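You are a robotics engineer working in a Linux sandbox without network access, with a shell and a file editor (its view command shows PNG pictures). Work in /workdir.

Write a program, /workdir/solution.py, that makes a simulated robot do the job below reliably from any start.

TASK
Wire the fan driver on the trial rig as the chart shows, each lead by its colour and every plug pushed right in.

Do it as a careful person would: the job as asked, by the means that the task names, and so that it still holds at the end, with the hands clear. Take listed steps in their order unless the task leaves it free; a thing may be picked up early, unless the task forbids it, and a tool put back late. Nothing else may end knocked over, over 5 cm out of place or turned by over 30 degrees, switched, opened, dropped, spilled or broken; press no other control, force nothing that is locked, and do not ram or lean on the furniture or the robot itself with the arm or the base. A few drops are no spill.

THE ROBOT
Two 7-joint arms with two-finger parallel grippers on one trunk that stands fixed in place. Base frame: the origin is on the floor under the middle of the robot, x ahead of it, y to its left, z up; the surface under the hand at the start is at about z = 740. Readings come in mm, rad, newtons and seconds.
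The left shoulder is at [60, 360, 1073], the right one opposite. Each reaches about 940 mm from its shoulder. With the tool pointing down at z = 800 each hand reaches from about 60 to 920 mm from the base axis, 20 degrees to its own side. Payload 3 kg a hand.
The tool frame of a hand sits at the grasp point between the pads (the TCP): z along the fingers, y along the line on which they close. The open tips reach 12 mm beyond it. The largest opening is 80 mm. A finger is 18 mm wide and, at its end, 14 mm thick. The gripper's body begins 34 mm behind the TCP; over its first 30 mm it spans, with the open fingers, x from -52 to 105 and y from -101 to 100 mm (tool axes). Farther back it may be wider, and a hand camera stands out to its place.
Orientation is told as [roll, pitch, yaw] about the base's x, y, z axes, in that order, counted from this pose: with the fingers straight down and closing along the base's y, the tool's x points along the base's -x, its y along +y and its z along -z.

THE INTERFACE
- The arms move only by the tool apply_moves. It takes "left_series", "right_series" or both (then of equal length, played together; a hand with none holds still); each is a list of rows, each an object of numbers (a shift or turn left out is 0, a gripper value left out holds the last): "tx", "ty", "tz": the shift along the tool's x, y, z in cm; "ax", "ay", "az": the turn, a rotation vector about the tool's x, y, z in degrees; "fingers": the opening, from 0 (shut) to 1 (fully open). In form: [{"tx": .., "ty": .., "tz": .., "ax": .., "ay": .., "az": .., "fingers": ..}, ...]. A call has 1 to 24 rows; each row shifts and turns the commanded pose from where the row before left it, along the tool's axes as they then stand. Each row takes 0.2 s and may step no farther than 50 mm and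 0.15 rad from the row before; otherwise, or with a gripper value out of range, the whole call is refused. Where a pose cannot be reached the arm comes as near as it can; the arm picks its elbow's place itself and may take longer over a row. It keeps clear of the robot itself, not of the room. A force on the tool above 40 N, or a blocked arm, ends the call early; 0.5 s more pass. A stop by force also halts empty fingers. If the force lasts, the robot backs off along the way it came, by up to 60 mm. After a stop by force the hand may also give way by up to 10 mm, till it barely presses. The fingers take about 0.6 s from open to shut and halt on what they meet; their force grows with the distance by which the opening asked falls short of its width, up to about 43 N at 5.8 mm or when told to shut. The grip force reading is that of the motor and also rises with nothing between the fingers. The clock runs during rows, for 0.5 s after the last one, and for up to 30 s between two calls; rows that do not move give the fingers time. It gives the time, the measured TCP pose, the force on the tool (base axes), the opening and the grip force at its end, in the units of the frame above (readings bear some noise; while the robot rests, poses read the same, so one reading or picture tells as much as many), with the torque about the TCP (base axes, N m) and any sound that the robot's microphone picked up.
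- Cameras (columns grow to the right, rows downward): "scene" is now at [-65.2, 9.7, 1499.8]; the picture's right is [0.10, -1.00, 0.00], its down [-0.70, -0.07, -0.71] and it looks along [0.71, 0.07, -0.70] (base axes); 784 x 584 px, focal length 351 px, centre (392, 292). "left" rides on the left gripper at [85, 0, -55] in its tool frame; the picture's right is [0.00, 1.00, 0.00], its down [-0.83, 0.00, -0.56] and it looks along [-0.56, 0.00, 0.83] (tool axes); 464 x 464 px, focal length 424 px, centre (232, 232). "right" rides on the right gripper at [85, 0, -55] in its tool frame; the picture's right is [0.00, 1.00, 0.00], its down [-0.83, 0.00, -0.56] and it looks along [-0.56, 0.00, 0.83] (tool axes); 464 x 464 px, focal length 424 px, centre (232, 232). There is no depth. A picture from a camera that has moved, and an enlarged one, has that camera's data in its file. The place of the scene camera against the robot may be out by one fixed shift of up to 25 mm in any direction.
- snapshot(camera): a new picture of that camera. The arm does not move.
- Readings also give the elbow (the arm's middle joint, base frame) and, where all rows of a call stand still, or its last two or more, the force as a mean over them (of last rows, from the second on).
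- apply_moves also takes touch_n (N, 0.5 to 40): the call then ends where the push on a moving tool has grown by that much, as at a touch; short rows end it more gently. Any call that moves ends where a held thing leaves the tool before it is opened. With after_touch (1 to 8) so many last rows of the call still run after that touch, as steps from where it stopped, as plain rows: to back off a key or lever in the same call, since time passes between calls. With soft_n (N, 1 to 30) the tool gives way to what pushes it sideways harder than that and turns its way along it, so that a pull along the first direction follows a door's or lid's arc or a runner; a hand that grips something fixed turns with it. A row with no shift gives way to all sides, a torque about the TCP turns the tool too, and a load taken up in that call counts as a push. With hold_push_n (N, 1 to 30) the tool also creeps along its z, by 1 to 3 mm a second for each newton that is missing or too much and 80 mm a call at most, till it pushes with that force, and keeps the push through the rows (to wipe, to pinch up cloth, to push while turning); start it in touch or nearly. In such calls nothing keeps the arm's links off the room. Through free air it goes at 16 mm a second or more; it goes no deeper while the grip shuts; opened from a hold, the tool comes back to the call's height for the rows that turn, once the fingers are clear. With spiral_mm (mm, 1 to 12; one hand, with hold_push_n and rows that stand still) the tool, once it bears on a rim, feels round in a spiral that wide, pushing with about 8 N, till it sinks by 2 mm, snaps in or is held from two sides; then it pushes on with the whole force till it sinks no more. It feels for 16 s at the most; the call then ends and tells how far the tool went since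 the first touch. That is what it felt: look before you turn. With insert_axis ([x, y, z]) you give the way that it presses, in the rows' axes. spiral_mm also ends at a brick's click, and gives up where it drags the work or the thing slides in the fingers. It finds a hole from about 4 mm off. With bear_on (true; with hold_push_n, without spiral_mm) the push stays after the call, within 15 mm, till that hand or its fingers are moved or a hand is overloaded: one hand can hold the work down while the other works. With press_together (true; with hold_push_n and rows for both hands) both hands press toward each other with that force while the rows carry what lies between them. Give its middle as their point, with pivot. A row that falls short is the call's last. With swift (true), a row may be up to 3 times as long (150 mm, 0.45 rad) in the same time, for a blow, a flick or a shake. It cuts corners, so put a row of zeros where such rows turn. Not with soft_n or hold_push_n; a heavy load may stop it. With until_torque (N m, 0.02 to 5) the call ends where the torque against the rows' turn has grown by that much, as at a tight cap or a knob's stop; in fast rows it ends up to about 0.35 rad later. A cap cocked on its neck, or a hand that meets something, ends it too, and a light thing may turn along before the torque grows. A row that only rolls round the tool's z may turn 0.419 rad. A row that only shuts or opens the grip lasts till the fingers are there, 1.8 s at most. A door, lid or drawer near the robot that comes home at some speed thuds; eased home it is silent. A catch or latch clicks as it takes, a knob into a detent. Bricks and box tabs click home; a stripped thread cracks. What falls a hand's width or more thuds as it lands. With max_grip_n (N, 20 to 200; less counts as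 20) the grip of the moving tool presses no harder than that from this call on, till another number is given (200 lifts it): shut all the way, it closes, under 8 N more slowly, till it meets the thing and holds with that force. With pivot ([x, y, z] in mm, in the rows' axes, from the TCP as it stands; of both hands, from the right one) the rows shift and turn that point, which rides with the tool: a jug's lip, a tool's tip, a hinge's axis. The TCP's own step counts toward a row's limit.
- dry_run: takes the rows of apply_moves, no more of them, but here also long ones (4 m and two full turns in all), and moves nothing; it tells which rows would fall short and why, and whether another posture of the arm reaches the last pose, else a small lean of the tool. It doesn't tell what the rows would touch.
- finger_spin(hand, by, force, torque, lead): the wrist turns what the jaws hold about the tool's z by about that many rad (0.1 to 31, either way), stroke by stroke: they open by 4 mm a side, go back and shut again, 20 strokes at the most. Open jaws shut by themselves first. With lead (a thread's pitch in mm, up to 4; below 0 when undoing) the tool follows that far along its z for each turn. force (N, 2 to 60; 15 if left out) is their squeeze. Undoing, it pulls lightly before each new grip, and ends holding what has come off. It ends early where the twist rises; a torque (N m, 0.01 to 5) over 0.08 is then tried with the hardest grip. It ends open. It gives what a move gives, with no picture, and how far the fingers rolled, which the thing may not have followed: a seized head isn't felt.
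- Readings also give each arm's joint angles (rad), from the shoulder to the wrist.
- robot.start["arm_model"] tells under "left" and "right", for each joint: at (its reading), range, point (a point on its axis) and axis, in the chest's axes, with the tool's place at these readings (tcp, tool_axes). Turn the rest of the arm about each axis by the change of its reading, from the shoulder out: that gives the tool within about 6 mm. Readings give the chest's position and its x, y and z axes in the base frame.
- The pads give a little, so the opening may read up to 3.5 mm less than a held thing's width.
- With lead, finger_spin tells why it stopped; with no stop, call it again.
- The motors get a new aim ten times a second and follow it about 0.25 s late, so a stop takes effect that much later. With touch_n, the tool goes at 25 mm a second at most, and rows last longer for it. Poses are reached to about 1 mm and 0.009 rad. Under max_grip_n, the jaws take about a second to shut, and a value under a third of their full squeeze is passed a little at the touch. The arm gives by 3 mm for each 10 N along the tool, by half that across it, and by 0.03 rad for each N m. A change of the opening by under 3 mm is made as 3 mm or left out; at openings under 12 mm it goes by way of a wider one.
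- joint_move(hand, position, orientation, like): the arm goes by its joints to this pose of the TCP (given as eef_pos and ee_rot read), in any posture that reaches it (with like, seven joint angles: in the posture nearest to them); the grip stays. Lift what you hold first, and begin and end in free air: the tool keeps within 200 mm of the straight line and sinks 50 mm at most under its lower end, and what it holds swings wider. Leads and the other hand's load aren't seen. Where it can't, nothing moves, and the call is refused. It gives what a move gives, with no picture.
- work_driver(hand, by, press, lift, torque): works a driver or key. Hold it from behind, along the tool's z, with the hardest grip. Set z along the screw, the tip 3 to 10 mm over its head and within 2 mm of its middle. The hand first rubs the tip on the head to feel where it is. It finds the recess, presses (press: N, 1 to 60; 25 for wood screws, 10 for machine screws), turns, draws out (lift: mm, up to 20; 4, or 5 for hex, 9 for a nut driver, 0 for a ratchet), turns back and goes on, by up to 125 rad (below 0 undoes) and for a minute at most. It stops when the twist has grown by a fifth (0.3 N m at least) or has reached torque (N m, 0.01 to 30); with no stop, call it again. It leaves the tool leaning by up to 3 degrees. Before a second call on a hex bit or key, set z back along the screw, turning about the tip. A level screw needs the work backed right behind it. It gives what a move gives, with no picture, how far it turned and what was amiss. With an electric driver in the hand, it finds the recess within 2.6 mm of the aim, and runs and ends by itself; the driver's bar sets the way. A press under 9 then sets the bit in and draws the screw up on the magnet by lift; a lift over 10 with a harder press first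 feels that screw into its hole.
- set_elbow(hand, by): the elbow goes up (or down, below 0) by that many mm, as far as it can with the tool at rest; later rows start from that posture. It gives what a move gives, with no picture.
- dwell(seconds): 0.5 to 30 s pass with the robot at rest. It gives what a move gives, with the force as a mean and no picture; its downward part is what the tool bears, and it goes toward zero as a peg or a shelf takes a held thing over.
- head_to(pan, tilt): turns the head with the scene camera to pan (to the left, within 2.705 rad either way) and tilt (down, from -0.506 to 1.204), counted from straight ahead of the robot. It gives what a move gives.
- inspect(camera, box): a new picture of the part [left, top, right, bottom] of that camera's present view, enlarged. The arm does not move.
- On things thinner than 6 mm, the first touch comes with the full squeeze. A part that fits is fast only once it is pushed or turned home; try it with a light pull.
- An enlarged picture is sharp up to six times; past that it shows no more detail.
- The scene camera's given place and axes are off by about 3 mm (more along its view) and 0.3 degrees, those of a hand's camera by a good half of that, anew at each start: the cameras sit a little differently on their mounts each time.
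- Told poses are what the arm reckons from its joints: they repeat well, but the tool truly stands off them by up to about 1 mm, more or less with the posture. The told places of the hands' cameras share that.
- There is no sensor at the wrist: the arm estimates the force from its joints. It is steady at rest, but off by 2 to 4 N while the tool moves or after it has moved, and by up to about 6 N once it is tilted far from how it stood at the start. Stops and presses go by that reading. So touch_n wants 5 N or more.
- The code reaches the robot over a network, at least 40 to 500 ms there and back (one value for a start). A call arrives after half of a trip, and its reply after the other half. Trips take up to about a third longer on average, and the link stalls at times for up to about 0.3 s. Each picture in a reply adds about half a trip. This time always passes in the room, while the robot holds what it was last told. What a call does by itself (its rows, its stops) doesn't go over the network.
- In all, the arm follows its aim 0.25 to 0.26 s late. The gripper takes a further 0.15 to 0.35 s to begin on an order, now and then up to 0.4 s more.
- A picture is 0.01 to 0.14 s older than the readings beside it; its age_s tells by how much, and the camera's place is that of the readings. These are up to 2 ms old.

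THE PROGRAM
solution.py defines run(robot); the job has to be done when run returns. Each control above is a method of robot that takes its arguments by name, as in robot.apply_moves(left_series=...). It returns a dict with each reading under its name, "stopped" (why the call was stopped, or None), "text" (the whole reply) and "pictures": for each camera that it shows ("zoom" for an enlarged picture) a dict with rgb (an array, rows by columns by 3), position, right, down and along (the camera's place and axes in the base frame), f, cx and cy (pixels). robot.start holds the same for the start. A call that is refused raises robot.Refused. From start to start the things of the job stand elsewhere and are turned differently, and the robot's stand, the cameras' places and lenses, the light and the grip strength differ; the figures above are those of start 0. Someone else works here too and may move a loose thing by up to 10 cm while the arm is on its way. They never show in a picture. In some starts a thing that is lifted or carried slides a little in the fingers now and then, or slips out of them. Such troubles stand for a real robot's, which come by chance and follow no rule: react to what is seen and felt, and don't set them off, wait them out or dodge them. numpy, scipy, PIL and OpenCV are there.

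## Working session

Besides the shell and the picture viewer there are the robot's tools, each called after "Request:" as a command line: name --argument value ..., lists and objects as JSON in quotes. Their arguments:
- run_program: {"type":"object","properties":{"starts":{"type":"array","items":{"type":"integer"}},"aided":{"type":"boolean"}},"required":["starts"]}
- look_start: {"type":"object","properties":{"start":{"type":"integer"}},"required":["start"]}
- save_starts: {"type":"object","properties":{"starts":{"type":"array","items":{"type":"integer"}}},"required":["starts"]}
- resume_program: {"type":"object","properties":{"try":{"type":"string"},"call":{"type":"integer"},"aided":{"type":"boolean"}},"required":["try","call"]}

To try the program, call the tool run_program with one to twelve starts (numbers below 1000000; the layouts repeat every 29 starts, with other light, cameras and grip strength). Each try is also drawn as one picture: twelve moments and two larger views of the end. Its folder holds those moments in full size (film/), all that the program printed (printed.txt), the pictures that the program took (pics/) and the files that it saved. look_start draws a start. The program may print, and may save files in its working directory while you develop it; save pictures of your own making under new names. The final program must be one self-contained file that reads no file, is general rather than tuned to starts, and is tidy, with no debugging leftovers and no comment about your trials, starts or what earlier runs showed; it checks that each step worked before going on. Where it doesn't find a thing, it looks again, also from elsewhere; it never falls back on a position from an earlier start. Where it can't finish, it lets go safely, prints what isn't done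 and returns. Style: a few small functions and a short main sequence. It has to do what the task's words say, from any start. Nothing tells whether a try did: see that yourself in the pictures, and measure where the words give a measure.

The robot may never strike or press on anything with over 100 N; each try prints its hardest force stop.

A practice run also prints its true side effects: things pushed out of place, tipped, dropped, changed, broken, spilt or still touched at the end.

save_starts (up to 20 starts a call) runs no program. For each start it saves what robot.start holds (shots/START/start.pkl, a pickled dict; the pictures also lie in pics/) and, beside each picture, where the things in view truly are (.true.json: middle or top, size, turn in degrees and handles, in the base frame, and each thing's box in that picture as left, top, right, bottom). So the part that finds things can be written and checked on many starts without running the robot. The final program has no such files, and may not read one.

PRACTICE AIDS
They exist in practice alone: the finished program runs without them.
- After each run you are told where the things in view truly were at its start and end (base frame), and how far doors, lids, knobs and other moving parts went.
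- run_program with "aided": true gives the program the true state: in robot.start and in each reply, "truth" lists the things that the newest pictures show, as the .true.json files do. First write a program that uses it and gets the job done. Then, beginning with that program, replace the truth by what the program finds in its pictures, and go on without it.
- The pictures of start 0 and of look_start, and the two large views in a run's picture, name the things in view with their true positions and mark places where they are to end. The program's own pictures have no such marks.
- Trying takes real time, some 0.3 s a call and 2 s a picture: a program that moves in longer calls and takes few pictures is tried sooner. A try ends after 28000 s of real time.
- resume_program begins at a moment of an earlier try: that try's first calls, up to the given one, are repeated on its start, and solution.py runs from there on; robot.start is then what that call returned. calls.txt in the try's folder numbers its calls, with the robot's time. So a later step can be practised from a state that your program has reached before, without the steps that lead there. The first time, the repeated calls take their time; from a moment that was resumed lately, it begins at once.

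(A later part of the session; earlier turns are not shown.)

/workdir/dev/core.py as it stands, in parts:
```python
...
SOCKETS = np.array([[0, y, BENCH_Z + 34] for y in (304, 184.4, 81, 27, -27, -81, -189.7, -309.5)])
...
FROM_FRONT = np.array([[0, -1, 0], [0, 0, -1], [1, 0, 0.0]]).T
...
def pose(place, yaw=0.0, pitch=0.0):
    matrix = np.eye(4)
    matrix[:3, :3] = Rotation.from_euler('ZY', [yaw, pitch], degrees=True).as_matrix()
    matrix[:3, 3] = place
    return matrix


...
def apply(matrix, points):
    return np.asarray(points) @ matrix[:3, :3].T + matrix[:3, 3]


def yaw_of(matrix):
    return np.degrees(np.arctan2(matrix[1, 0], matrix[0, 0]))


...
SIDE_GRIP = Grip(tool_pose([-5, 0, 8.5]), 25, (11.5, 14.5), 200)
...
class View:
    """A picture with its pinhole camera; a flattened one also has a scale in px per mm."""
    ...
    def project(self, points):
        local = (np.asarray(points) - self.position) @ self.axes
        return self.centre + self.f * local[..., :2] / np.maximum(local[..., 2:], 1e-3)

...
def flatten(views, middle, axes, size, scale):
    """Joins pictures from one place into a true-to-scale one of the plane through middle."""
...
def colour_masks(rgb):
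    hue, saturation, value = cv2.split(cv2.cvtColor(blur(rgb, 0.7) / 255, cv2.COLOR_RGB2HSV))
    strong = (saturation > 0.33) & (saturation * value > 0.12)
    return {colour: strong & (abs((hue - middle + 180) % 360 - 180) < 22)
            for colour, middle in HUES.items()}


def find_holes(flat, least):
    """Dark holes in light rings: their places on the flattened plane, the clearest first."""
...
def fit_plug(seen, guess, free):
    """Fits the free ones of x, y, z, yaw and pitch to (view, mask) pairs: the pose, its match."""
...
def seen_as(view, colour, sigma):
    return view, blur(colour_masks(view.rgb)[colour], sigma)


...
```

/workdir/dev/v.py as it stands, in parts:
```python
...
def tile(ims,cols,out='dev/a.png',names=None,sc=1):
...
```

Request:
run_program --starts '[0]' --aided true

```text
start 0: the program ran to its end; ended at 647 s after 506 calls; force stops 1, the hardest at 40 N; side effects: none; picture: runs/011_start0/film.png
truly, at the start (base frame, mm): red lead middle [616.0, 149.0, 743.0]; red plug middle [593.0, 404.0, 747.0], turned -161.0 degrees; red plug middle [643.0, -105.0, 747.0], turned 6.0 degrees; blue lead middle [662.0, -20.0, 743.0]; blue plug middle [672.0, 195.0, 747.0], turned 168.0 degrees; blue plug middle [652.0, -237.0, 747.0], turned 4.0 degrees; green lead middle [535.0, 217.0, 743.0]; green plug middle [548.0, 468.0, 747.0], turned 177.0 degrees; green plug middle [523.0, -34.0, 747.0], turned -2.0 degrees; yellow lead middle [585.0, 174.0, 743.0]; yellow plug middle [608.0, 475.0, 747.0], turned -4.0 degrees; yellow plug middle [567.0, -126.0, 747.0], turned 175.0 degrees
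truly, at the end (base frame, mm): red lead middle [624.0, 271.0, 758.0]; red plug middle [696.0, 455.0, 774.0], turned -91.0 degrees; red plug middle [696.0, 177.0, 774.0], turned 87.0 degrees; blue lead middle [601.0, 70.0, 756.0]; blue plug middle [696.0, 123.0, 774.0], turned 85.0 degrees; blue plug middle [696.0, -40.0, 774.0], turned 116.0 degrees; green lead middle [580.0, 198.0, 754.0]; green plug middle [696.0, 335.0, 774.0], turned -97.0 degrees; green plug middle [696.0, 69.0, 774.0], turned 103.0 degrees; yellow lead middle [579.0, 32.0, 752.0]; yellow plug middle [696.0, 231.0, 774.0], turned 90.0 degrees; yellow plug middle [696.0, -160.0, 774.0], turned 90.0 degrees
Not done: the red plug is not home in socket 1 from the left.
jobs 16 laid 7 takefail 1 pushfail 0 clock 647 real 892
```

```bash
cd /workdir; cut -c1-250 runs/011_start0/log.txt
```

```text
  11.3 c11     sight [ -4.8 -10.5  -1.9]
  19.4 c16     sight [ -0.5 -11.6  -0.6]
  22.3 c17   RIG True (712.0 148.6 0.0 y0 p-0.0) shift [ 7.9 -8.7 -9.7]
  22.3 c18   CHART ('red', 'green', 'yellow', 'red', 'blue', 'green', 'blue', 'yellow')
  22.3 c21   SURVEY r(-114 256 y95) r(-68 -255 y-86) y(-99 326 y86) y(-144 -276 y-93) g(-159 318 y85) g(-188 -183 y-94) b(-37 46 y87) b(-60 -386 y-93) | in 
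  22.3 c22   JOB ('left', 'blue', '(-36.7 46.3 747.0 y87 p-0.0)', 'socket', None, 'grip', '(-0.0 2.7 16.1 y-90 p-20.0)', 'elbow', array([   1. ,  391. , 1392.9]))
  28.4 c26     fit2 (-37.6 45.2 743.7 y80 p5.2) score 1.03
  28.4 c26     close (-37.6 45.2 747.0 y80 p-0.0) true [-39.8  46.6 747. ] t90
  34.1 c29     take True gap 26.2 z 762.9
  35.9 c30     lift True gap 26.2
  41.6 c33     laid (-244.3 -13.8 748.4 y85 p0.1) gap 26.2
  48.1 c36      off left [ 1.  -1.8  1.6] ang 0.3 F [-1.1  0.4  0.7]
  48.1 c39   SURVEY r(-118 255 y96) r(-93 -255 y-91) y(-99 326 y86) y(-144 -276 y-93) g(-159 319 y86) g(-187 -183 y-93) b(-59 -371 y-87) b(-246 -10 y96) | in 
  48.1 c40   JOB ('right', 'red', '(-93.2 -255.1 747.0 y-91 p-0.0)', 'socket', None, 'grip', '(-0.0 -2.7 16.1 y90 p-20.0)', 'elbow', array([   2. , -390.1, 1392.9]))
  52.7 c41      off right [-0.5  1.9  1.7] ang 0.6 F [-1.3  0.2  0.3]
  53.9 c44     fit2 (-97.8 -254.3 750.0 y-92 p0.0) score 1.04
  53.9 c44     close (-97.8 -254.3 748.0 y-92 p0.0) true [ -95.3 -254.1  747. ] t90
  63.4 c49     take False gap 47.8 z 838.4
  66.2 c53   SURVEY r(-118 257 y95) r(-93 -251 y-92) y(-99 326 y85) y(-144 -276 y-94) g(-159 318 y86) g(-187 -183 y-94) b(-59 -372 y-88) b(-246 -9 y98) | in 
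  66.2 c54   JOB ('left', 'yellow', '(-99.1 325.9 747.0 y85 p-0.0)', 'socket', None, 'grip', '(-0.0 2.7 16.1 y-90 p-20.0)', 'elbow', array([  51. ,  253.9, 1381.9]))
  71.0 c58     fit2 (-99.3 325.9 745.2 y78 p6.5) score 1.02
  71.0 c58     close (-99.3 325.9 747.0 y78 p-0.0) true [-102.4  326.9  747. ] t90
  76.6 c61     take True gap 26.2 z 763.4
  79.2 c62     lift True gap 25.9
  83.9 c65     laid (-230.1 305.9 747.9 y85 p0.2) gap 25.9
  89.4 c71   SURVEY r(-123 253 y77) r(-93 -251 y-92) y(-230 311 y86) y(-142 -260 y-93) g(-159 318 y86) g(-187 -183 y-94) b(-59 -371 y-87) b(-246 -9 y98) | in 
  89.4 c72   JOB ('right', 'blue', '(-59.1 -371.3 747.0 y-87 p-0.0)', 'socket', None, 'grip', '(-0.0 -2.7 16.1 y90 p-20.0)', 'elbow', array([  -1.9, -396. , 1392. ]))
  94.7 c76     fit2 (-60.3 -370.9 747.4 y-86 p1.1) score 1.03
  94.7 c76     close (-60.3 -370.9 747.0 y-86 p0.0) true [ -60.9 -370.3  747. ] t90
 100.0 c79     take True gap 26.2 z 763.4
 101.8 c80     lift True gap 26.2
 106.5 c83     laid (-184.9 -392.1 747.9 y-85 p-0.2) gap 26.2
 111.9 c89   SURVEY r(-121 253 y77) r(-90 -251 y-94) y(-230 311 y86) y(-142 -260 y-93) g(-159 319 y86) g(-188 -182 y-92) b(-183 -394 y-95) b(-252 12 y122) | in 
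 111.9 c91   JOB ('right', 'red', '(-90.1 -250.9 747.0 y-94 p-0.0)', 'socket', None, 'grip', '(-0.0 -4.9 15.5 y90 p-28.0)', 'elbow', array([  -9. , -443.1, 1380.9]))
 119.1 c95     fit2 (-92.0 -250.3 748.0 y-93 p0.8) score 1.05
 119.1 c95     close (-92.0 -250.3 747.0 y-93 p0.0) true [ -92.3 -250.1  747. ] t90
 124.5 c98     take True gap 25.9 z 763.1
 126.3 c99     lift True gap 25.9
 131.2 c102    laid (-244.8 -230.7 748.2 y-85 p0.2) gap 25.9
 137.0 c108  SURVEY r(-120 257 y86) r(-244 -234 y-89) y(-142 -260 y-93) y(-231 311 y87) g(-159 319 y85) g(-188 -183 y-94) b(-183 -394 y-95) b(-252 11 y122) | in 
 137.0 c109  JOB ('left', 'blue', '(-252.1 11.4 747.0 y122 p-0.0)', 'socket', 4, 'grip', '(-5.0 0.0 8.5 y0 p-20.0)', 'elbow', array([ -14. ,  449.1, 1377.9]))
 146.0 c113    fit2 (-254.4 13.4 747.1 y122 p2.0) score 1.06
 146.0 c113    close (-254.4 13.4 747.0 y122 p-0.0) true [-254.9   12.7  747. ] t90
 150.3 c116    take True gap 12.7 z 755.0
 152.3 c117    lift True gap 12.7
 157.3 c121    sight [ 0.3 -0.6 -2.2]
 157.3 c121    held (3.2 -1.7 -1.0 y0 p-4.5) score 1.04 true [-52.3 -54.3 829. ] t93 vs [-49.3 -56.5 827.3]
 164.1 c129     !! apply_moves heard snap stop None
 167.6 c132    push True [-34.2 -25.8 782.2] -31.4/1 -28.7/3 -28.5/15 -24.9/14 -21.8/13* -20.5/18 -20.4/26 -20.4/1 end [-20.4 -26.2 782.4]
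 167.6 c132    plug_in True
 172.9 c135     off left [-2.1 -0.1 -1.8] ang 0.5 F [ 0.7 -1.1  0.8]
 196.2 c150  SURVEY r(-232 -231 y-122) r(-120 255 y86) y(-143 -259 y-93) y(-233 312 y86) g(-188 -183 y-92) g(-162 318 y87) b(-183 -345 y-89) | in 4:-0.1,0.1
 196.2 c151  JOB ('left', 'red', '(-232.0 -231.5 747.0 y-122 p-0.0)', 'socket', 3, 'grip', '(-5.0 0.0 8.5 y0 p-20.0)', 'elbow', array([ 114.1,  150.9, 1317.8]))
 202.0 c155    fit2 (-236.8 -232.2 747.0 y-121 p2.6) score 1.06
 202.0 c155    close (-236.8 -232.2 747.0 y-121 p0.0) true [-234.2 -231.4  748. ] t88
 206.5 c158    take True gap 12.7 z 755.6
 208.3 c159    lift True gap 12.7
 213.4 c163    sight [-0.5 -0.9 -1.5]
 213.4 c163    held (1.1 -1.7 -0.8 y0 p0.7) score 1.07 true [-54.   -1.3 829. ] t89 vs [-51.9  -2.7 827.7]
 221.2 c171     !! apply_moves heard snap stop None
 224.6 c174    push True [-34.1  28.6 782.4] -31.0/2 -28.4/1 -26.3/4 -24.3/8 -20.9/10* -19.5/14 -19.4/26 -19.4/5 end [-19.4  28.4 782. ]
 224.6 c174    plug_in True
 245.9 c187     off right [ 0.7 -3.6  1.6] ang 0.4 F [-1.1  0.1 -0.6]
 249.6 c189     off right [1.3 3.  0. ] ang 0.3 F [-0.1  0.1 -0.2]
 253.1 c192  SURVEY r(-97 247 y75) y(-143 -260 y-93) y(-232 311 y88) g(-188 -183 y-94) g(-161 317 y87) b(-183 -345 y-89) | in 3:0.5,0.0 4:-0.1,0.1
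 253.1 c193  JOB ('left', 'red', '(-97.5 246.7 747.0 y75 p-0.0)', 'socket', None, 'grip', '(-0.0 2.7 16.1 y-90 p-20.0)', 'elbow', array([ 105.,  159., 1327.]))
 256.3 c197    fit2 (-99.6 248.7 747.0 y74 p0.8) score 1.05
 256.3 c197    close (-99.6 248.7 747.0 y74 p-0.0) true [-99.7 250.9 747. ] t90
 261.6 c200    take True gap 26.2 z 763.7
 263.4 c201    lift True gap 26.2
 267.6 c204    laid (-139.3 206.5 748.3 y85 p-0.2) gap 26.2
 280.2 c213     off right [-0.1 -1.6 -2.8] ang 0.5 F [ 0.3  0.8 -0.4]
 287.8 c217     off right [-0.7 -2.8 -0.3] ang 0.4 F [ 0.1 -0.5 -0.4]
 296.3 c222  SURVEY r(-117 189 y32) y(-143 -269 y-105) y(-232 311 y95) g(-188 -182 y-93) g(-162 318 y87) b(-182 -344 y-87) | in 3:0.8,0.3 4:-0.1,0.1
 296.3 c223  JOB ('left', 'green', '(-188.4 -182.4 747.0 y-93 p-0.0)', 'socket', 5, 'grip', '(-5.0 0.0 8.5 y0 p-20.0)', 'elbow', array([  82.,  201., 1357.]))
 302.3 c227    fit2 (-193.1 -184.3 745.7 y-93 p2.6) score 1.05
 302.3 c227    close (-193.1 -184.3 747.0 y-93 p0.0) true [-190.9 -181.6  747. ] t90
 305.4 c229     off left [0.6 0.5 2.5] ang 0.3 F [0.1 1.4 3.1]
 306.6 c230    take True gap 12.2 z 758.2
 308.4 c231     off left [-1.2 -0.3 -2.8] ang 0.3 F [-0.5  1.  -0.5]
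 308.4 c231    lift True gap 12.2
 312.7 c235    sight [-1.5 -1.  -1.5]
 312.7 c235    held (2.5 -2.0 -4.6 y-0 p-2.0) score 0.85 true [ -54.6 -108.3  826. ] t90 vs [ -50.2 -110.6  824.2]
 321.2 c245     !! apply_moves heard snap stop None
 323.9 c247    push True [-35.6 -79.9 785.9] -32.9/0 -29.4/2 -27.5/5 -25.4/10 -24.3/17 -23.0/21 -19.0/19* -18.6/27 -18.7/6 end [-18.7 -79.9 785.5]
 323.9 c247    plug_in True
 334.4 c254     off right [ 0.5 -3.5  0.4] ang 0.3 F [0.8 1.2 0.1]
 338.8 c256     off right [ 0.   3.1 -1.8] ang 0.4 F [-0.2 -0.6 -1.1]
 346.2 c260     off right [-3.  -1.2 -0.6] ang 0.4 F [1.5 0.9 0.9]
 353.2 c265  SURVEY r(-114 198 y37) y(-140 -271 y-107) y(-229 311 y94) g(-163 311 y88) b(-182 -345 y-87) | in 3:0.5,0.3 4:-0.4,0.1 5:-0.7,0.4
 353.2 c266  JOB ('left', 'green', '(-163.3 310.6 747.0 y88 p-0.0)', 'socket', 1, 'grip', '(-5.0 0.0 8.5 y0 p-20.0)', 'elbow', array([  82.9,  193.8, 1354. ]))
 357.4 c270    fit2 (-162.7 312.6 746.5 y88 p4.6) score 1.03
 357.4 c270    close (-162.7 312.6 747.0 y88 p-0.0) true [-164.4  312.2  747. ] t90
 361.7 c273    take True gap 12.7 z 754.9
 363.8 c274    lift True gap 12.7
 367.8 c278    sight [ 0.9 -0.3 -1.6]
 367.8 c278    held (1.2 -1.5 -4.8 y0 p15.3) score 1.03 true [-55.2 156.7 830. ] t91 vs [-51.7 155.  824.9]
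 367.8 c278    plug_in False
 374.0 c281    laid (-170.5 290.6 748.7 y85 p0.0) gap 12.7
 379.3 c287  SURVEY r(-110 205 y45) y(-220 311 y94) y(-133 -273 y-107) g(-168 291 y74) b(-182 -345 y-87) | in 3:0.6,0.3 4:-0.2,0.1 5:-0.6,0.4
 379.3 c288  JOB ('left', 'yellow', '(-220.5 310.6 747.0 y94 p-0.0)', 'socket', 2, 'grip', '(-5.0 0.0 8.5 y0 p-20.0)', 'elbow', array([  75.9,  204.9, 1360. ]))
 385.2 c292    fit2 (-222.3 311.4 747.1 y94 p1.5) score 1.05
 385.2 c292    close (-222.3 311.4 747.0 y94 p-0.0) true [-223.4  311.5  747. ] t90
 389.6 c295    take True gap 12.7 z 756.1
 391.4 c296    lift True gap 12.7
 395.8 c300    sight [ 0.5 -0.8 -1.3]
 395.8 c300    held (1.4 -1.9 -1.3 y-0 p-0.7) score 1.12 true [-53.7  52.7 829. ] t90 vs [-52.3  50.9 828.2]
 403.5 c309     !! apply_moves heard snap stop None
 406.2 c311    push True [-33.3  82.4 783.1] -30.4/0 -28.5/6 -28.4/15 -24.6/13 -22.0/14 -20.1/19* -20.1/29 -20.2/3 end [-20.2  82.1 783.3]
 406.2 c311    plug_in True
 411.2 c317  SURVEY r(-111 206 y48) y(-135 -275 y-107) g(-168 291 y75) b(-182 -346 y-87) | in 2:0.7,-0.2 3:0.5,0.1 4:-0.3,0.0 5:-0.7,0.2
 411.2 c318  JOB ('right', 'yellow', '(-134.5 -274.6 747.0 y-107 p-0.0)', 'socket', 7, 'grip', '(-5.0 0.0 8.5 y0 p-20.0)', 'elbow', array([  25.1, -673.1, 1160. ]))
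 418.7 c322    fit2 (-136.9 -273.6 748.2 y-106 p-0.2) score 1.06
 418.7 c322    close (-136.9 -273.6 747.0 y-106 p0.0) true [-136.4 -273.9  747. ] t90
 423.3 c325    take True gap 12.4 z 755.1
 425.4 c326    lift True gap 12.4
 430.3 c330    sight [-6.5 -0.1  2.5]
 430.3 c330    held (-0.7 -0.2 1.7 y-0 p0.5) score 1.13 true [ -52.7 -337.3  830. ] t90 vs [ -53.3 -337.8  831.4]
 438.7 c340     !! apply_moves heard snap stop None
 441.6 c342    push True [ -38.  -310.   783.1] -35.0/1 -32.2/1 -29.8/5 -27.8/7 -26.3/11 -23.9/13 -22.3/15* -22.3/25 -22.4/0 end [ -22.4 -309.   782.1]
 441.6 c342    plug_in True
 447.6 c348  SURVEY r(-112 204 y58) g(-167 292 y75) b(-182 -346 y-87) | in 2:0.7,0.1 3:0.4,0.3 4:-0.3,0.2 5:-0.7,0.4 7:-2.0,-0.4
 447.6 c349  JOB ('right', 'blue', '(-182.3 -345.6 747.0 y-87 p-0.0)', 'socket', 6, 'grip', '(-5.0 0.0 8.5 y0 p-20.0)', 'elbow', array([ -18.1, -458.9, 1374.1]))
 452.1 c350     off right [ 0.7 -1.9 -2. ] ang 0.9 F [-0.7 -0.2  0.2]
 453.9 c353    fit2 (-184.5 -342.4 749.7 y-87 p2.2) score 1.06
 453.9 c353    close (-184.5 -342.4 747.7 y-87 p0.0) true [-183.7 -344.7  747. ] t90
 459.1 c356    take True gap 12.4 z 756.5
 460.9 c357    lift True gap 12.4
 465.0 c361    sight [-1.4  0.1  0.2]
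 465.0 c361    held (6.4 -1.1 -0.5 y0 p-4.0) score 1.09 true [ -51.1 -217.4  828. ] t91 vs [ -47.7 -218.2  828.7]
 473.5 c371     !! apply_moves heard snap stop None
 477.2 c374    push True [ -38.5 -189.4  783.8] -36.6/0 -32.8/2 -31.9/10 -31.8/17 -31.7/26 -25.6/13 -23.3/15* -23.2/22 -23.1/30 -23.3/1 end [ -23.3 -188.8  783.9]
 477.2 c374    plug_in True
 482.9 c380  SURVEY r(-113 205 y58) g(-167 291 y74) | in 2:0.7,0.1 3:0.6,0.4 4:-0.1,0.1 5:-0.5,0.4 6:-1.4,0.2 7:-1.9,-0.4
 482.9 c381  JOB ('left', 'red', '(-112.6 204.6 747.0 y58 p-0.0)', 'socket', 0, 'grip', '(-5.0 0.0 8.5 y0 p-20.0)', 'elbow', array([  75.1,  212.1, 1364. ]))
 487.7 c385    fit2 (-114.1 205.3 746.1 y59 p1.9) score 1.03
 487.7 c385    close (-114.1 205.3 747.0 y59 p-0.0) true [-116.  206.  747.] t90
 492.0 c388    take True gap 12.7 z 755.8
 493.9 c389    lift True gap 12.7
 500.1 c397    sight [ 1.3 -0.4 -0.7]
 500.1 c397    held (0.5 -1.7 -1.5 y0 p-0.3) score 1.06 true [-54.7 262.7 829. ] t90 vs [-52.5 260.6 827.7]
 507.8 c406     !! apply_moves heard snap stop None
 511.4 c409    push True [-31.2 304.9 783. ] -28.4/1 -25.5/3 -24.0/8 -22.8/13 -21.7/19 -18.5/18* -17.7/25 -17.4/33 -17.5/1 end [-17.5 305.7 782.8]
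 511.4 c409    plug_in True
 542.9 c428     off right [-1.4 -2.1 -0.2] ang 0.4 F [0.3 0.3 0.4]
 549.7 c433  SURVEY r(-6 289 y1) g(-170 290 y76) | in 2:0.9,-0.0 3:0.6,0.4 4:-0.1,0.5 5:-0.6,0.4 6:-1.4,0.2 7:-1.8,-0.1
 549.7 c434  JOB ('left', 'green', '(-169.5 290.2 747.0 y76 p-0.0)', 'socket', None, 'grip', '(-0.0 2.7 16.1 y-90 p-20.0)', 'elbow', array([  92.9,  176.1, 1341.1]))
 552.9 c438    fit2 (-168.4 289.8 744.6 y70 p5.2) score 1.04
 552.9 c438    close (-168.4 289.8 747.0 y70 p-0.0) true [-171.5  293.3  747. ] t90
 556.1 c441     !! apply_moves heard None stop stopped in row 1 (left hand): the force on the tool passed its limit at 40 N (the readings are from after the stop); the commanded pose is n
 558.1 c441    take True gap 26.2 z 764.4
 559.9 c442    lift True gap 26.2
 563.7 c445    laid (-185.5 270.4 748.6 y85 p0.1) gap 26.2
 575.7 c454     off right [-0.5 -0.9 -2.6] ang 0.7 F [ 0.   1.  -0.1]
 584.0 c458     off right [-2.3 -1.  -1.5] ang 0.3 F [-0.2  0.2 -0.5]
 594.8 c464     off right [-1.5 -3.3  1.2] ang 0.4 F [-0.2  1.4 -0.7]
 597.6 c466     off right [ 3.2  2.7 -0.6] ang 0.3 F [ 1.  -0.6 -0.1]
 602.0 c469  SURVEY r(-6 289 y1) g(-187 268 y85) | in 2:0.7,-0.2 3:0.5,0.2 4:-0.4,0.3 5:-0.8,0.3 6:-1.6,0.1 7:-1.7,0.0
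 602.0 c470  JOB ('left', 'green', '(-187.0 268.0 747.0 y85 p-0.0)', 'socket', 1, 'grip', '(-5.0 0.0 8.5 y0 p-20.0)', 'elbow', array([  81. ,  194.9, 1354.1]))
 606.1 c474    fit2 (-187.5 273.4 745.1 y85 p3.3) score 1.04
 606.1 c474    close (-187.5 273.4 747.0 y85 p-0.0) true [-188.6  271.3  747. ] t90
 610.5 c477    take True gap 12.7 z 754.9
 612.5 c478    lift True gap 12.7
 616.7 c482    sight [ 1.5 -0.5 -1.8]
 616.7 c482    held (3.6 -1.5 -2.1 y-0 p-1.8) score 0.75 true [-55.2 157.7 830. ] t90 vs [-49.3 155.9 827.2]
 625.4 c492     !! apply_moves heard snap stop None
 628.1 c494    push True [-34.3 185.5 782.7] -30.5/0 -27.5/0 -25.2/2 -23.1/6 -21.5/12 -18.6/12 -17.2/17* -17.1/28 -17.1/5 end [-17.1 186.1 782.6]
 628.1 c494    plug_in True
 642.1 c503     off right [2.2 2.2 2.2] ang 0.4 F [-0.1 -0.1 -0.5]
 646.6 c506     off left [-0.2  0.9 -2.5] ang 0.7 F [-1.2  0.6 -0.9]
 646.6 c506  SURVEY r(-13 19 y0) | in 1:1.2,0.7 2:0.6,-0.2 3:0.5,0.2 4:-0.5,0.3 5:-0.9,0.3 6:-1.4,0.1 7:-1.9,0.0
 646.6 c506  JOB None
```

View /workdir/runs/011_start0/film.png

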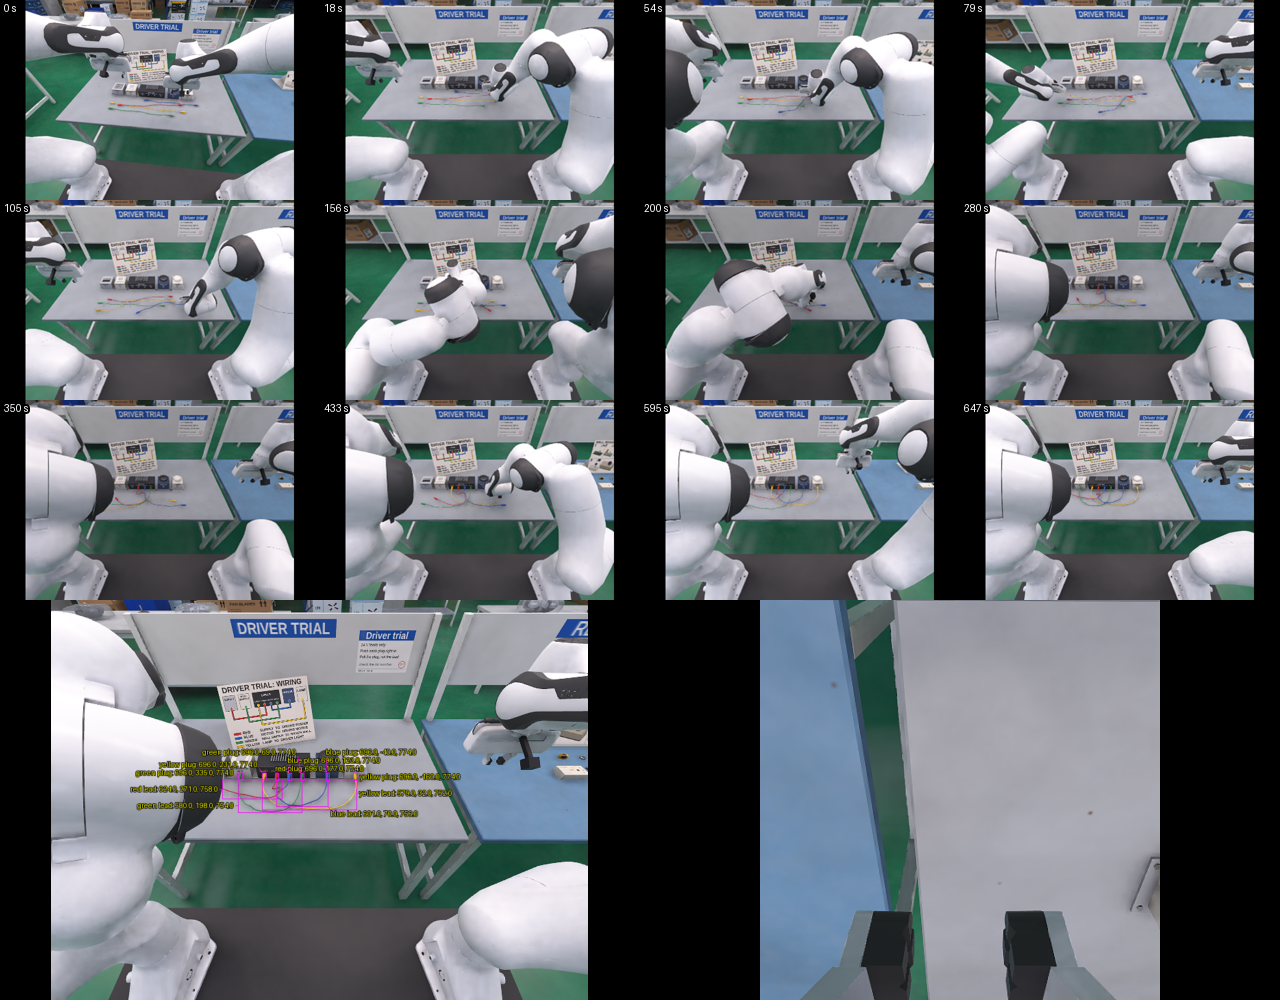

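```bash
cd /workdir; cat > dev/ld.py <<'E'
import sys,pickle,time,glob,os; sys.path.insert(0,'/workdir/dev')
from core import *
import core
from v import tile
from PIL import Image
np.set_printoptions(precision=1,suppress=True,linewidth=200)
def load(run):
    run=glob.glob(f'/workdir/runs/{run}*')[0] if not os.path.isdir(f'/workdir/runs/{run}') else f'/workdir/runs/{run}'
    P=pickle.load(open(run+'/pics.pkl','rb'))
    for p in P:
        p['file']=run+'/pics/%03d_%s.png'%(p['call'],'zoom' if p['box'] else p['camera'])
    return {p['call']:p for p in P}
def view(p):
    return View(np.array(Image.open(p['file']).convert('RGB')),**p['view'])
def PP(m): return '(%.1f %.1f %.1f y%.1f p%.1f)' % (*m[:3, 3], yaw_of(m), np.degrees(-np.arcsin(m[2, 0])))
def draw(v,T,col=(255,255,255),im=None):
    im=v.rgb.copy() if im is None else im
    turn=np.arange(32)*np.pi/16
    for x in(-13,13):
        r=v.project(apply(T,np.c_[np.full(32,x),7*np.cos(turn),7*np.sin(turn)]))
        cv2.polylines(im,[(r*16).astype(np.int32)],True,col,1,cv2.LINE_AA,4)
    return im
def true(p,colour,near):
    ps=[t for t in p['truth'] if t['name']==colour+' plug']
    c=apply(inv(p['frame']),[t['centre'] for t in ps]); k=norm(c-near,axis=1).argmin(); return c[k],ps[k]
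E
ls runs/011_start0/pics | head -30 | tr '\n' ' '; python3 - <<'E'
import sys; sys.path.insert(0,'dev')
from ld import *
P=load('011_start0')
ims=[];names=[]
for c,col in [(121,'blue'),(163,'red'),(235,'green'),(278,'green'),(300,'yellow'),(330,'yellow'),(361,'blue'),(482,'green')]:
    p=P[c]; v=view(p); T=p['tool'][p['camera']]
    s=seen_as(v,col,2.5); f,sc=fit_plug([s],T@inv(SIDE_GRIP.pose),(0,1,2,4))
    im=draw(v,f); m=colour_masks(v.rgb)[col]
    im[cv2.morphologyEx(m.astype(np.uint8),cv2.MORPH_GRADIENT,np.ones((2,2)))>0]=(255,0,255)
    ims.append(im); names.append(c)
tile(ims,4,'dev/a.png',names)
E
```

```text
000_left.json 000_left.png 000_right.json 000_right.png 000_scene.json 000_scene.png 005_scene.json 005_scene.png 006_zoom.json 006_zoom.png 007_zoom.json 007_zoom.png 008_zoom.json 008_zoom.png 010_left.json 010_left.png 013_left.json 013_left.png 017_right.json 017_right.png 019_right.json 019_right.png 021_zoom.json 021_zoom.png 022_zoom.json 022_zoom.png 023_zoom.json 023_zoom.png 024_zoom.json 024_zoom.png Traceback (most recent call last):
  File "<stdin>", line 6, in <module>
  File "/workdir/dev/ld.py", line 14, in view
    return View(np.array(Image.open(p['file']).convert('RGB')),**p['view'])
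                         ~~~~~~~~~~^^^^^^^^^^^
    fp = builtins.open(filename, "rb")
FileNotFoundError: [Errno 2] No such file or directory: '/workdir/runs/011_start0/pics/121_zoom.png'
```

View /workdir/dev/a.png

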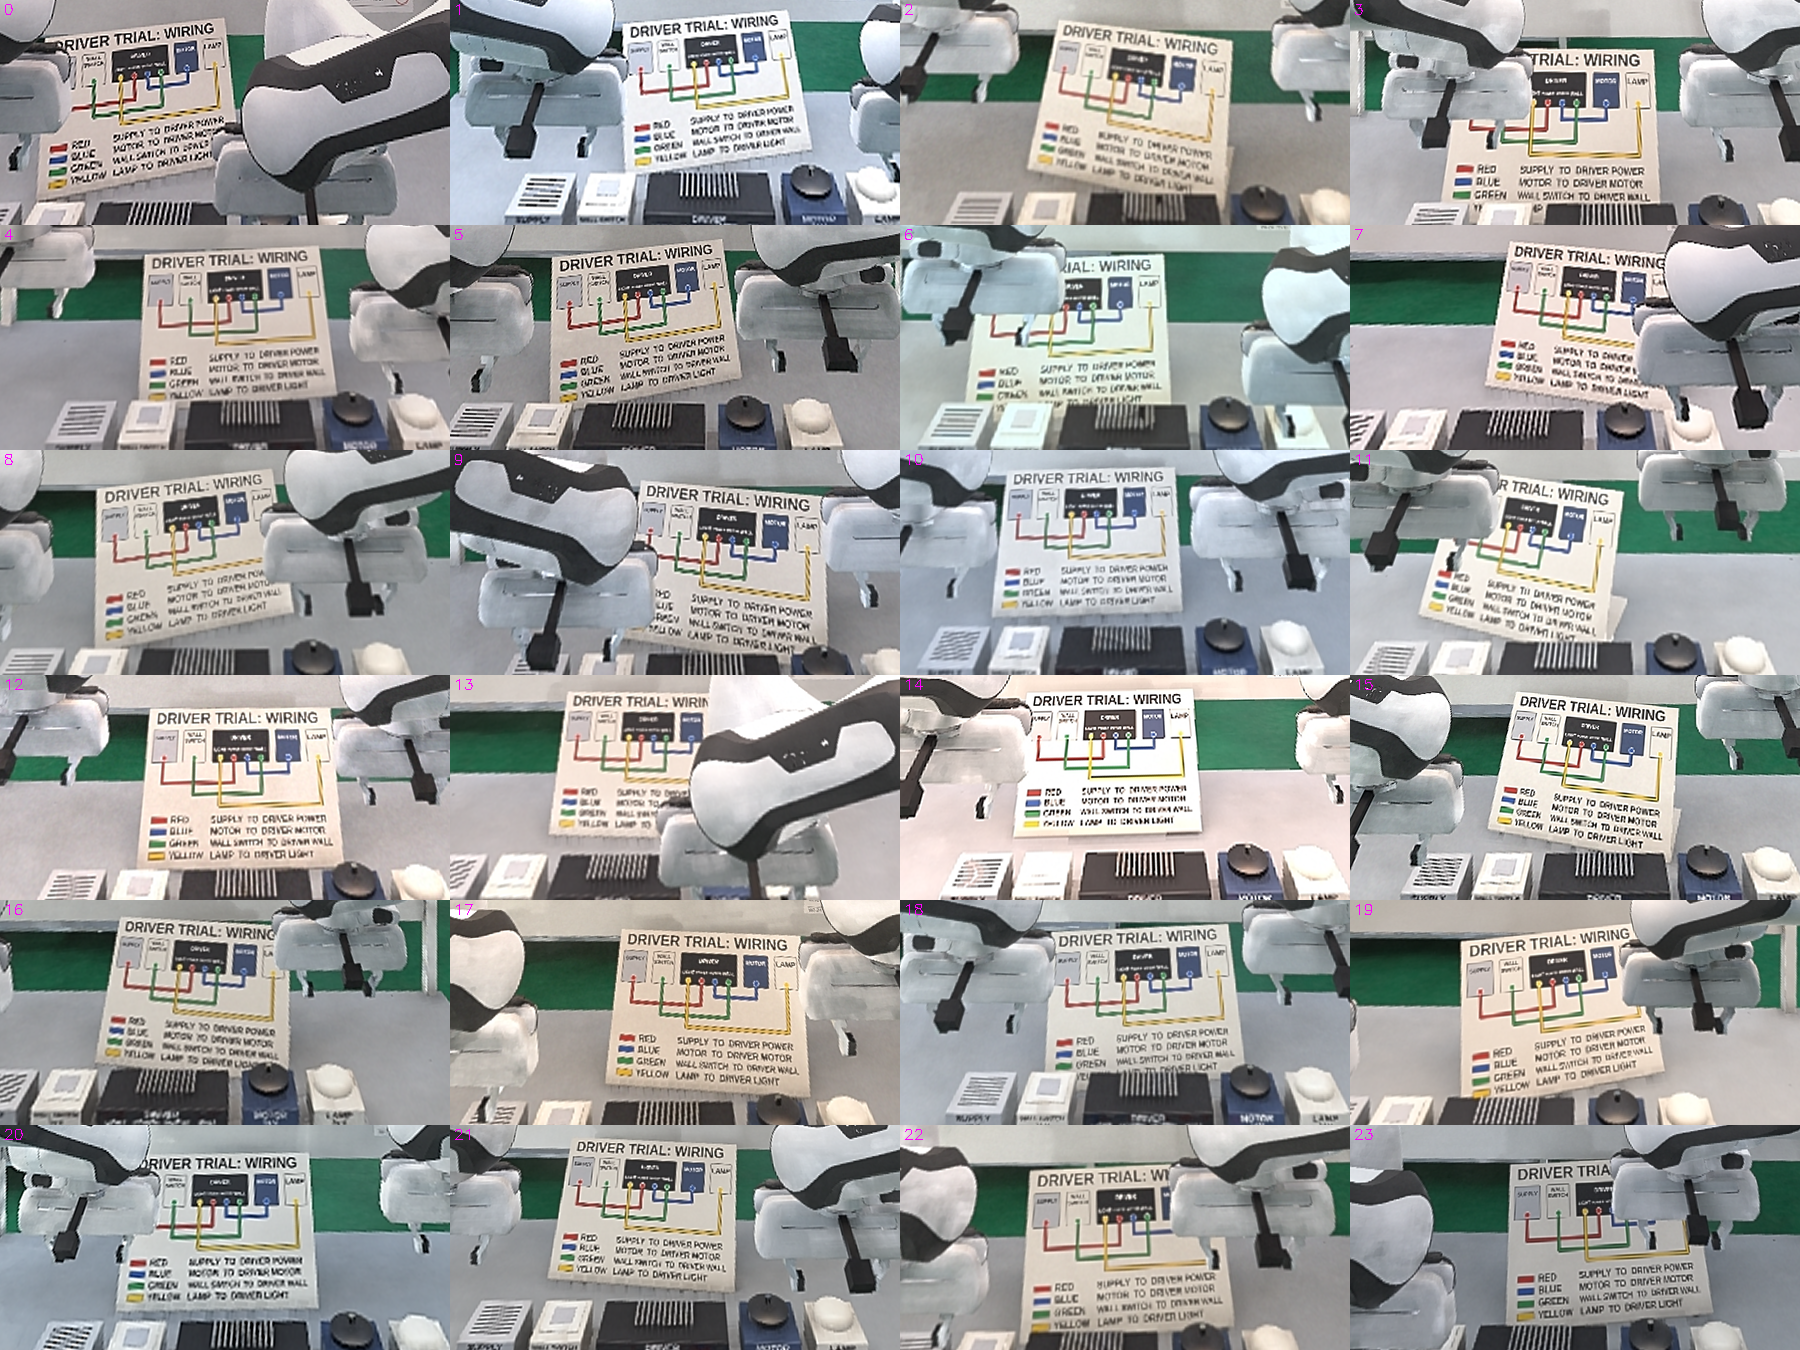

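```bash
cd /workdir; head -24 runs/011_start0/calls.txt | tr '\n' ';'; python3 - <<'E'
import sys; sys.path.insert(0,'dev')
from ld import *
P=load('011_start0'); print(list(P)[:14],list(P)[-3:],len(P))
F=sorted(glob.glob('runs/011_start0/pics/*.png')); print(len(F),F[-3:])
E
```

```text
1 1.6 s apply_moves;2 5.0 s apply_moves;3 6.2 s head_to;4 6.3 s snapshot;5 6.5 s inspect;6 6.7 s inspect;7 6.9 s inspect;8 9.9 s apply_moves;9 10.0 s snapshot;10 11.3 s apply_moves;11 11.4 s snapshot;12 13.6 s apply_moves;13 18.2 s apply_moves;14 18.3 s snapshot;15 19.4 s apply_moves;16 19.6 s snapshot;17 22.3 s apply_moves;18 22.4 s inspect;19 23.0 s inspect;20 23.2 s inspect;21 23.4 s inspect;22 24.7 s dry_run;23 27.3 s apply_moves;24 27.4 s snapshot;[4, 5, 6, 7, 9, 11, 14, 16, 18, 19, 20, 21, 24, 26] [500, 502, 505] 142
145 ['runs/011_start0/pics/548_zoom.png', 'runs/011_start0/pics/550_right.png', 'runs/011_start0/pics/553_left.png']
```

```bash
cd /workdir; python3 - <<'E'
s=open('dev/ld.py').read()
s=s.replace("""    for p in P:
        p['file']=run+'/pics/%03d_%s.png'%(p['call'],'zoom' if p['box'] else p['camera'])
""","""    F=sorted(glob.glob(run+'/pics/*.png'),key=lambda f:int(os.path.basename(f).split('_')[0]))[3:]
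    assert len(F)==len(P),(len(F),len(P))
    for p,f in zip(P,F): p['file']=f
""")
open('dev/ld.py','w').write(s)
E
python3 - <<'E'
import sys; sys.path.insert(0,'dev')
from ld import *
P=load('011_start0')
ims=[];names=[]
for c,col in [(121,'blue'),(163,'red'),(235,'green'),(278,'green'),(300,'yellow'),(330,'yellow'),(361,'blue'),(482,'green')]:
    p=P[c]; v=view(p); T=p['tool'][p['camera']]
    s=seen_as(v,col,2.5); f,sc=fit_plug([s],T@inv(SIDE_GRIP.pose),(0,1,2,4))
    im=draw(v,f); m=colour_masks(v.rgb)[col]
    im[cv2.morphologyEx(m.astype(np.uint8),cv2.MORPH_GRADIENT,np.ones((2,2)))>0]=(255,0,255)
    ims.append(im); names.append(c)
tile(ims,4,'dev/b.png',names)
E
```

```text
(no output)
```

View /workdir/dev/b.png

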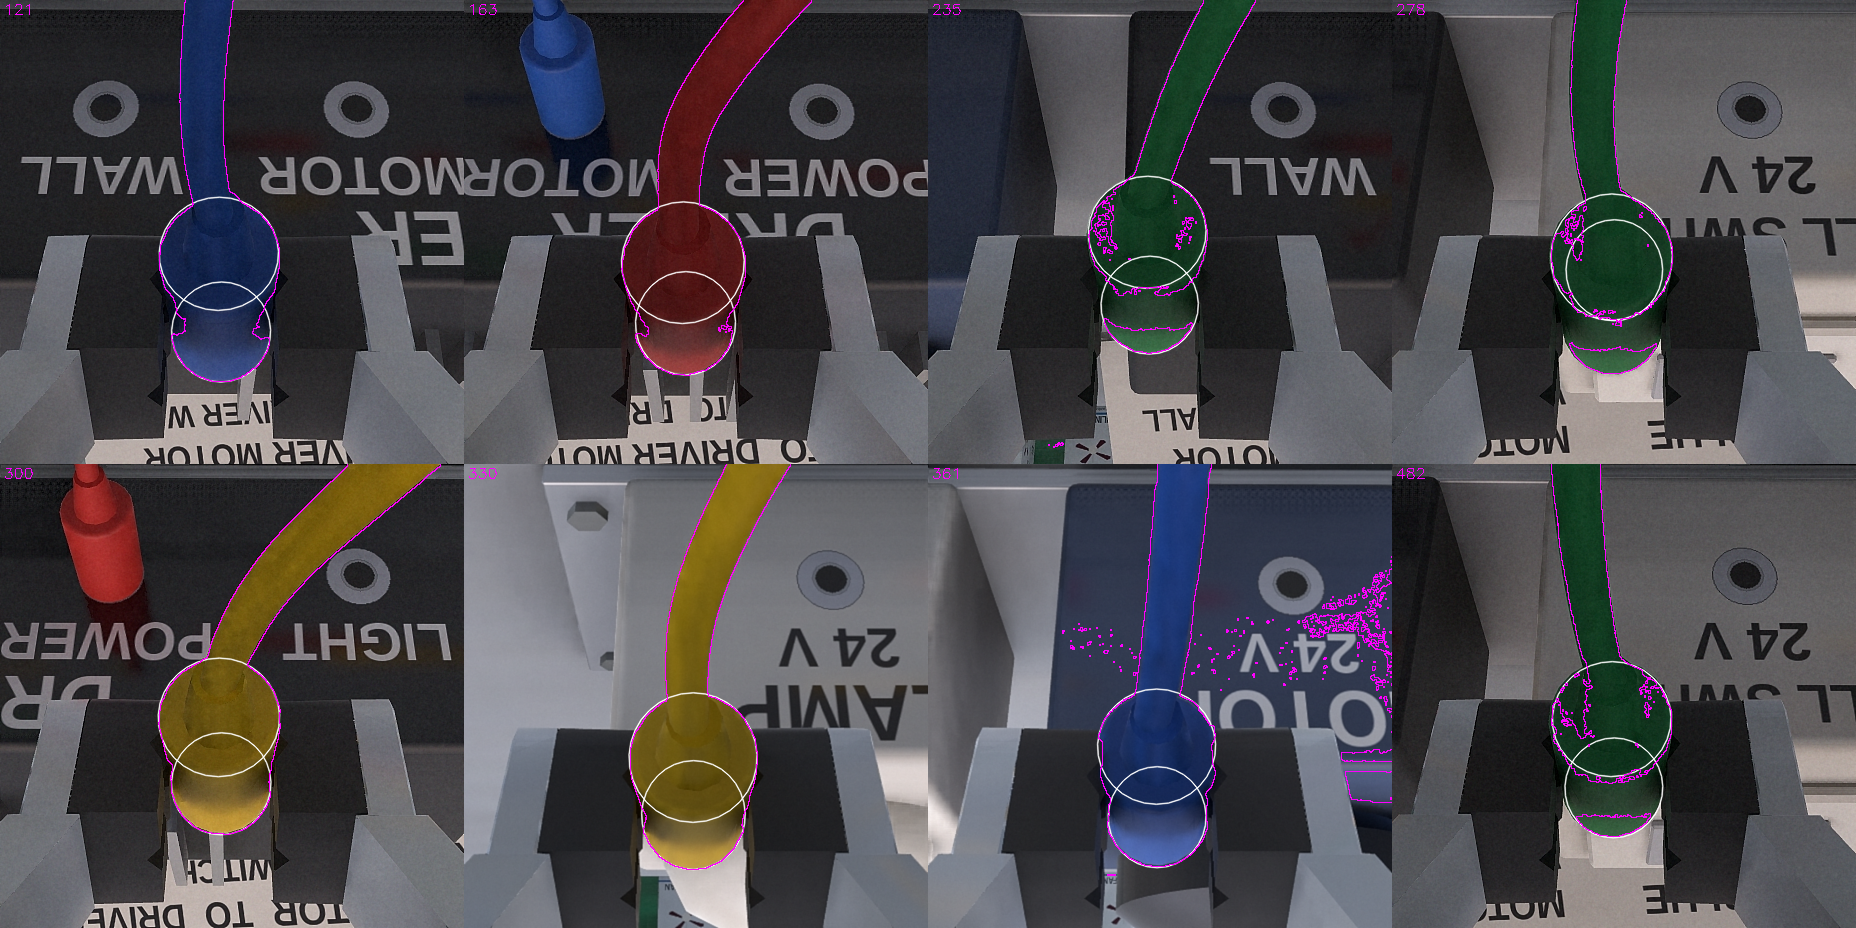

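```bash
cd /workdir; python3 - <<'E'
import sys; sys.path.insert(0,'dev')
from ld import *
np.set_printoptions(precision=2)
P=load('011_start0')
for c,p in P.items():
    if p['camera']=='scene' or not (p['tag']=='rig' or p['tag'].startswith('in')): continue
    v=view(p); T=p['tool'][p['camera']]
    k=abs(SOCKETS[:,1]-T[1,3]).argmin()
    flat=flatten([v],[0,T[1,3],774],FROM_FRONT,(140,40),4)
    H=[apply(p['frame'],h)[1:] for h in find_holes(flat,0.25)[:2]]
    print(c,p['camera'],'cam in tool',apply(inv(T),v.position),'T',T[:3,3].round(1),H)
ims=[];names=[]
for c,col in [(24,'blue'),(26,'blue'),(56,'yellow'),(58,'yellow'),(436,'green'),(438,'green'),(42,'red'),(44,'red')]:
    p=P[c]; v=view(p); t,tt=true(p,col,p['tool'][p['camera']][:3,3]*[1,1,0]+[0,0,747])
    f,sc=max((fit_plug([seen_as(v,col,1.5)],pose(t,y),(0,1,3)) for y in (85,-85)),key=lambda x:x[1])
    im=draw(v,f); m=colour_masks(v.rgb)[col]
    im[cv2.morphologyEx(m.astype(np.uint8),cv2.MORPH_GRADIENT,np.ones((2,2)))>0]=(255,0,255)
    u=v.project(t).astype(int); ims.append(im[u[1]-70:u[1]+70,u[0]-110:u[0]+110]); names.append(c); print(c,PP(f),t,sc)
tile(ims,4,'dev/b.png',names,2)
E
```

```text
9 left cam in tool [ 85.82   0.4  -55.17] T [-104.2  332.1  838.7] [array([452.21, 769.58]), array([506.35, 782.4 ])]
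11 left cam in tool [ 85.31   0.4  -55.52] T [-105.4  275.9  837.5] [array([453.55, 770.35]), array([445.04, 783.13])]
14 right cam in tool [ 85.42   0.3  -54.08] T [-105.4 -283.4  837.7] [array([-161.53,  773.39]), array([-151.46,  785.89])]
16 right cam in tool [ 85.66  -0.64 -54.26] T [-104.9 -337.1  837.4] [array([-161.41,  773.08]), array([-169.82,  785.97])]
119 left cam in tool [ 85.33  -0.09 -55.42] T [-57.4   1.6 838.1] [array([175.53, 772.03]), array([121.07, 771.72])]
121 left cam in tool [ 85.01  -0.08 -55.94] T [-57.6 -54.9 836.8] [array([120.94, 772.35]), array([ 66.37, 771.95])]
161 left cam in tool [ 85.61  -0.2  -55.42] T [-58.6  55.3 837.9] [array([229.  , 772.43]), array([174.61, 772.04])]
163 left cam in tool [ 85.3   -0.14 -55.41] T [-58.   -1.  837.1] [array([174.8 , 772.32]), array([128.35, 788.04])]
233 left cam in tool [ 85.47  -0.21 -55.25] T [-58.1 -53.2 839.3] [array([ 66.34, 771.49]), array([111.95, 787.87])]
235 left cam in tool [ 85.64  -0.28 -55.53] T [ -57.8 -108.7  837.3] [array([ 66.87, 771.8 ])]
276 left cam in tool [ 85.46  -0.03 -55.26] T [-57.5 212.3 837.5] [array([332.87, 772.8 ]), array([324.69, 785.34])]
278 left cam in tool [ 85.36   0.01 -55.54] T [-57.9 156.6 838.2] [array([332.55, 773.07]), array([324.26, 785.57])]
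298 left cam in tool [ 84.83  -0.51 -56.08] T [-57.4 108.8 838.4] [array([228.86, 773.  ])]
300 left cam in tool [ 85.21  -0.5  -55.91] T [-58.6  52.9 838. ] [array([228.7 , 772.97]), array([185. , 788.5])]
328 right cam in tool [ 85.39  -0.3  -53.84] T [ -58.7 -281.2  837.5] [array([-162.16,  773.09]), array([-170.5 ,  785.93])]
330 right cam in tool [ 85.72   0.   -53.97] T [ -57.6 -337.6  838.2] [array([-159.75,  772.7 ]), array([-168.29,  785.59])]
359 right cam in tool [ 85.46   0.7  -54.08] T [ -56.6 -162.6  837.4] [array([-41.27, 773.37])]
361 right cam in tool [ 85.51  -0.71 -54.1 ] T [ -59.2 -217.1  837.7] [array([-40.76, 773.55])]
391 left cam in tool [ 85.28  -0.01 -55.61] T [-57.5 331.5 837.9] [array([452.08, 773.45]), array([443.26, 789.19])]
393 left cam in tool [ 85.01  -0.4  -55.62] T [-57.3 276.6 838.2] [array([451.97, 774.04]), array([443.75, 786.42])]
395 left cam in tool [ 85.74  -0.   -55.67] T [-58.4 345.5 838. ] [array([453.86, 789.03])]
397 left cam in tool [ 85.4   -0.23 -55.87] T [-58.  262.3 837.6] [array([451.87, 773.95]), array([443.67, 786.35])]
480 left cam in tool [ 85.35  -0.22 -55.43] T [-57.4 211.7 839. ] [array([332.81, 773.02]), array([324.66, 785.54])]
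482 left cam in tool [ 85.41   0.11 -55.55] T [-57.9 157.4 837.8] [array([332.3 , 773.01]), array([341.92, 785.24])]
24 (-40.4 45.3 747.0 y86.5 p-0.0) [-39.77  46.59 747.  ] 1.0394071
26 (-42.3 45.8 747.0 y86.3 p-0.0) [-39.77  46.59 747.  ] 1.03124
56 (-100.9 326.4 747.0 y85.1 p-0.0) [-102.36  326.91  747.  ] 1.0315048
58 (-102.3 326.1 747.0 y85.7 p-0.0) [-102.36  326.91  747.  ] 1.0409368
436 (-170.4 290.5 747.0 y75.0 p-0.0) [-171.53  293.26  747.  ] 1.0003997
438 (-171.5 290.9 747.0 y75.5 p-0.0) [-171.53  293.26  747.  ] 1.0268757
42 (-95.3 -254.4 747.0 y-91.9 p-0.0) [ -95.29 -254.13  747.  ] 1.0242292
44 (-93.3 -255.0 747.0 y-91.4 p-0.0) [ -95.29 -254.13  747.  ] 1.0270903
```

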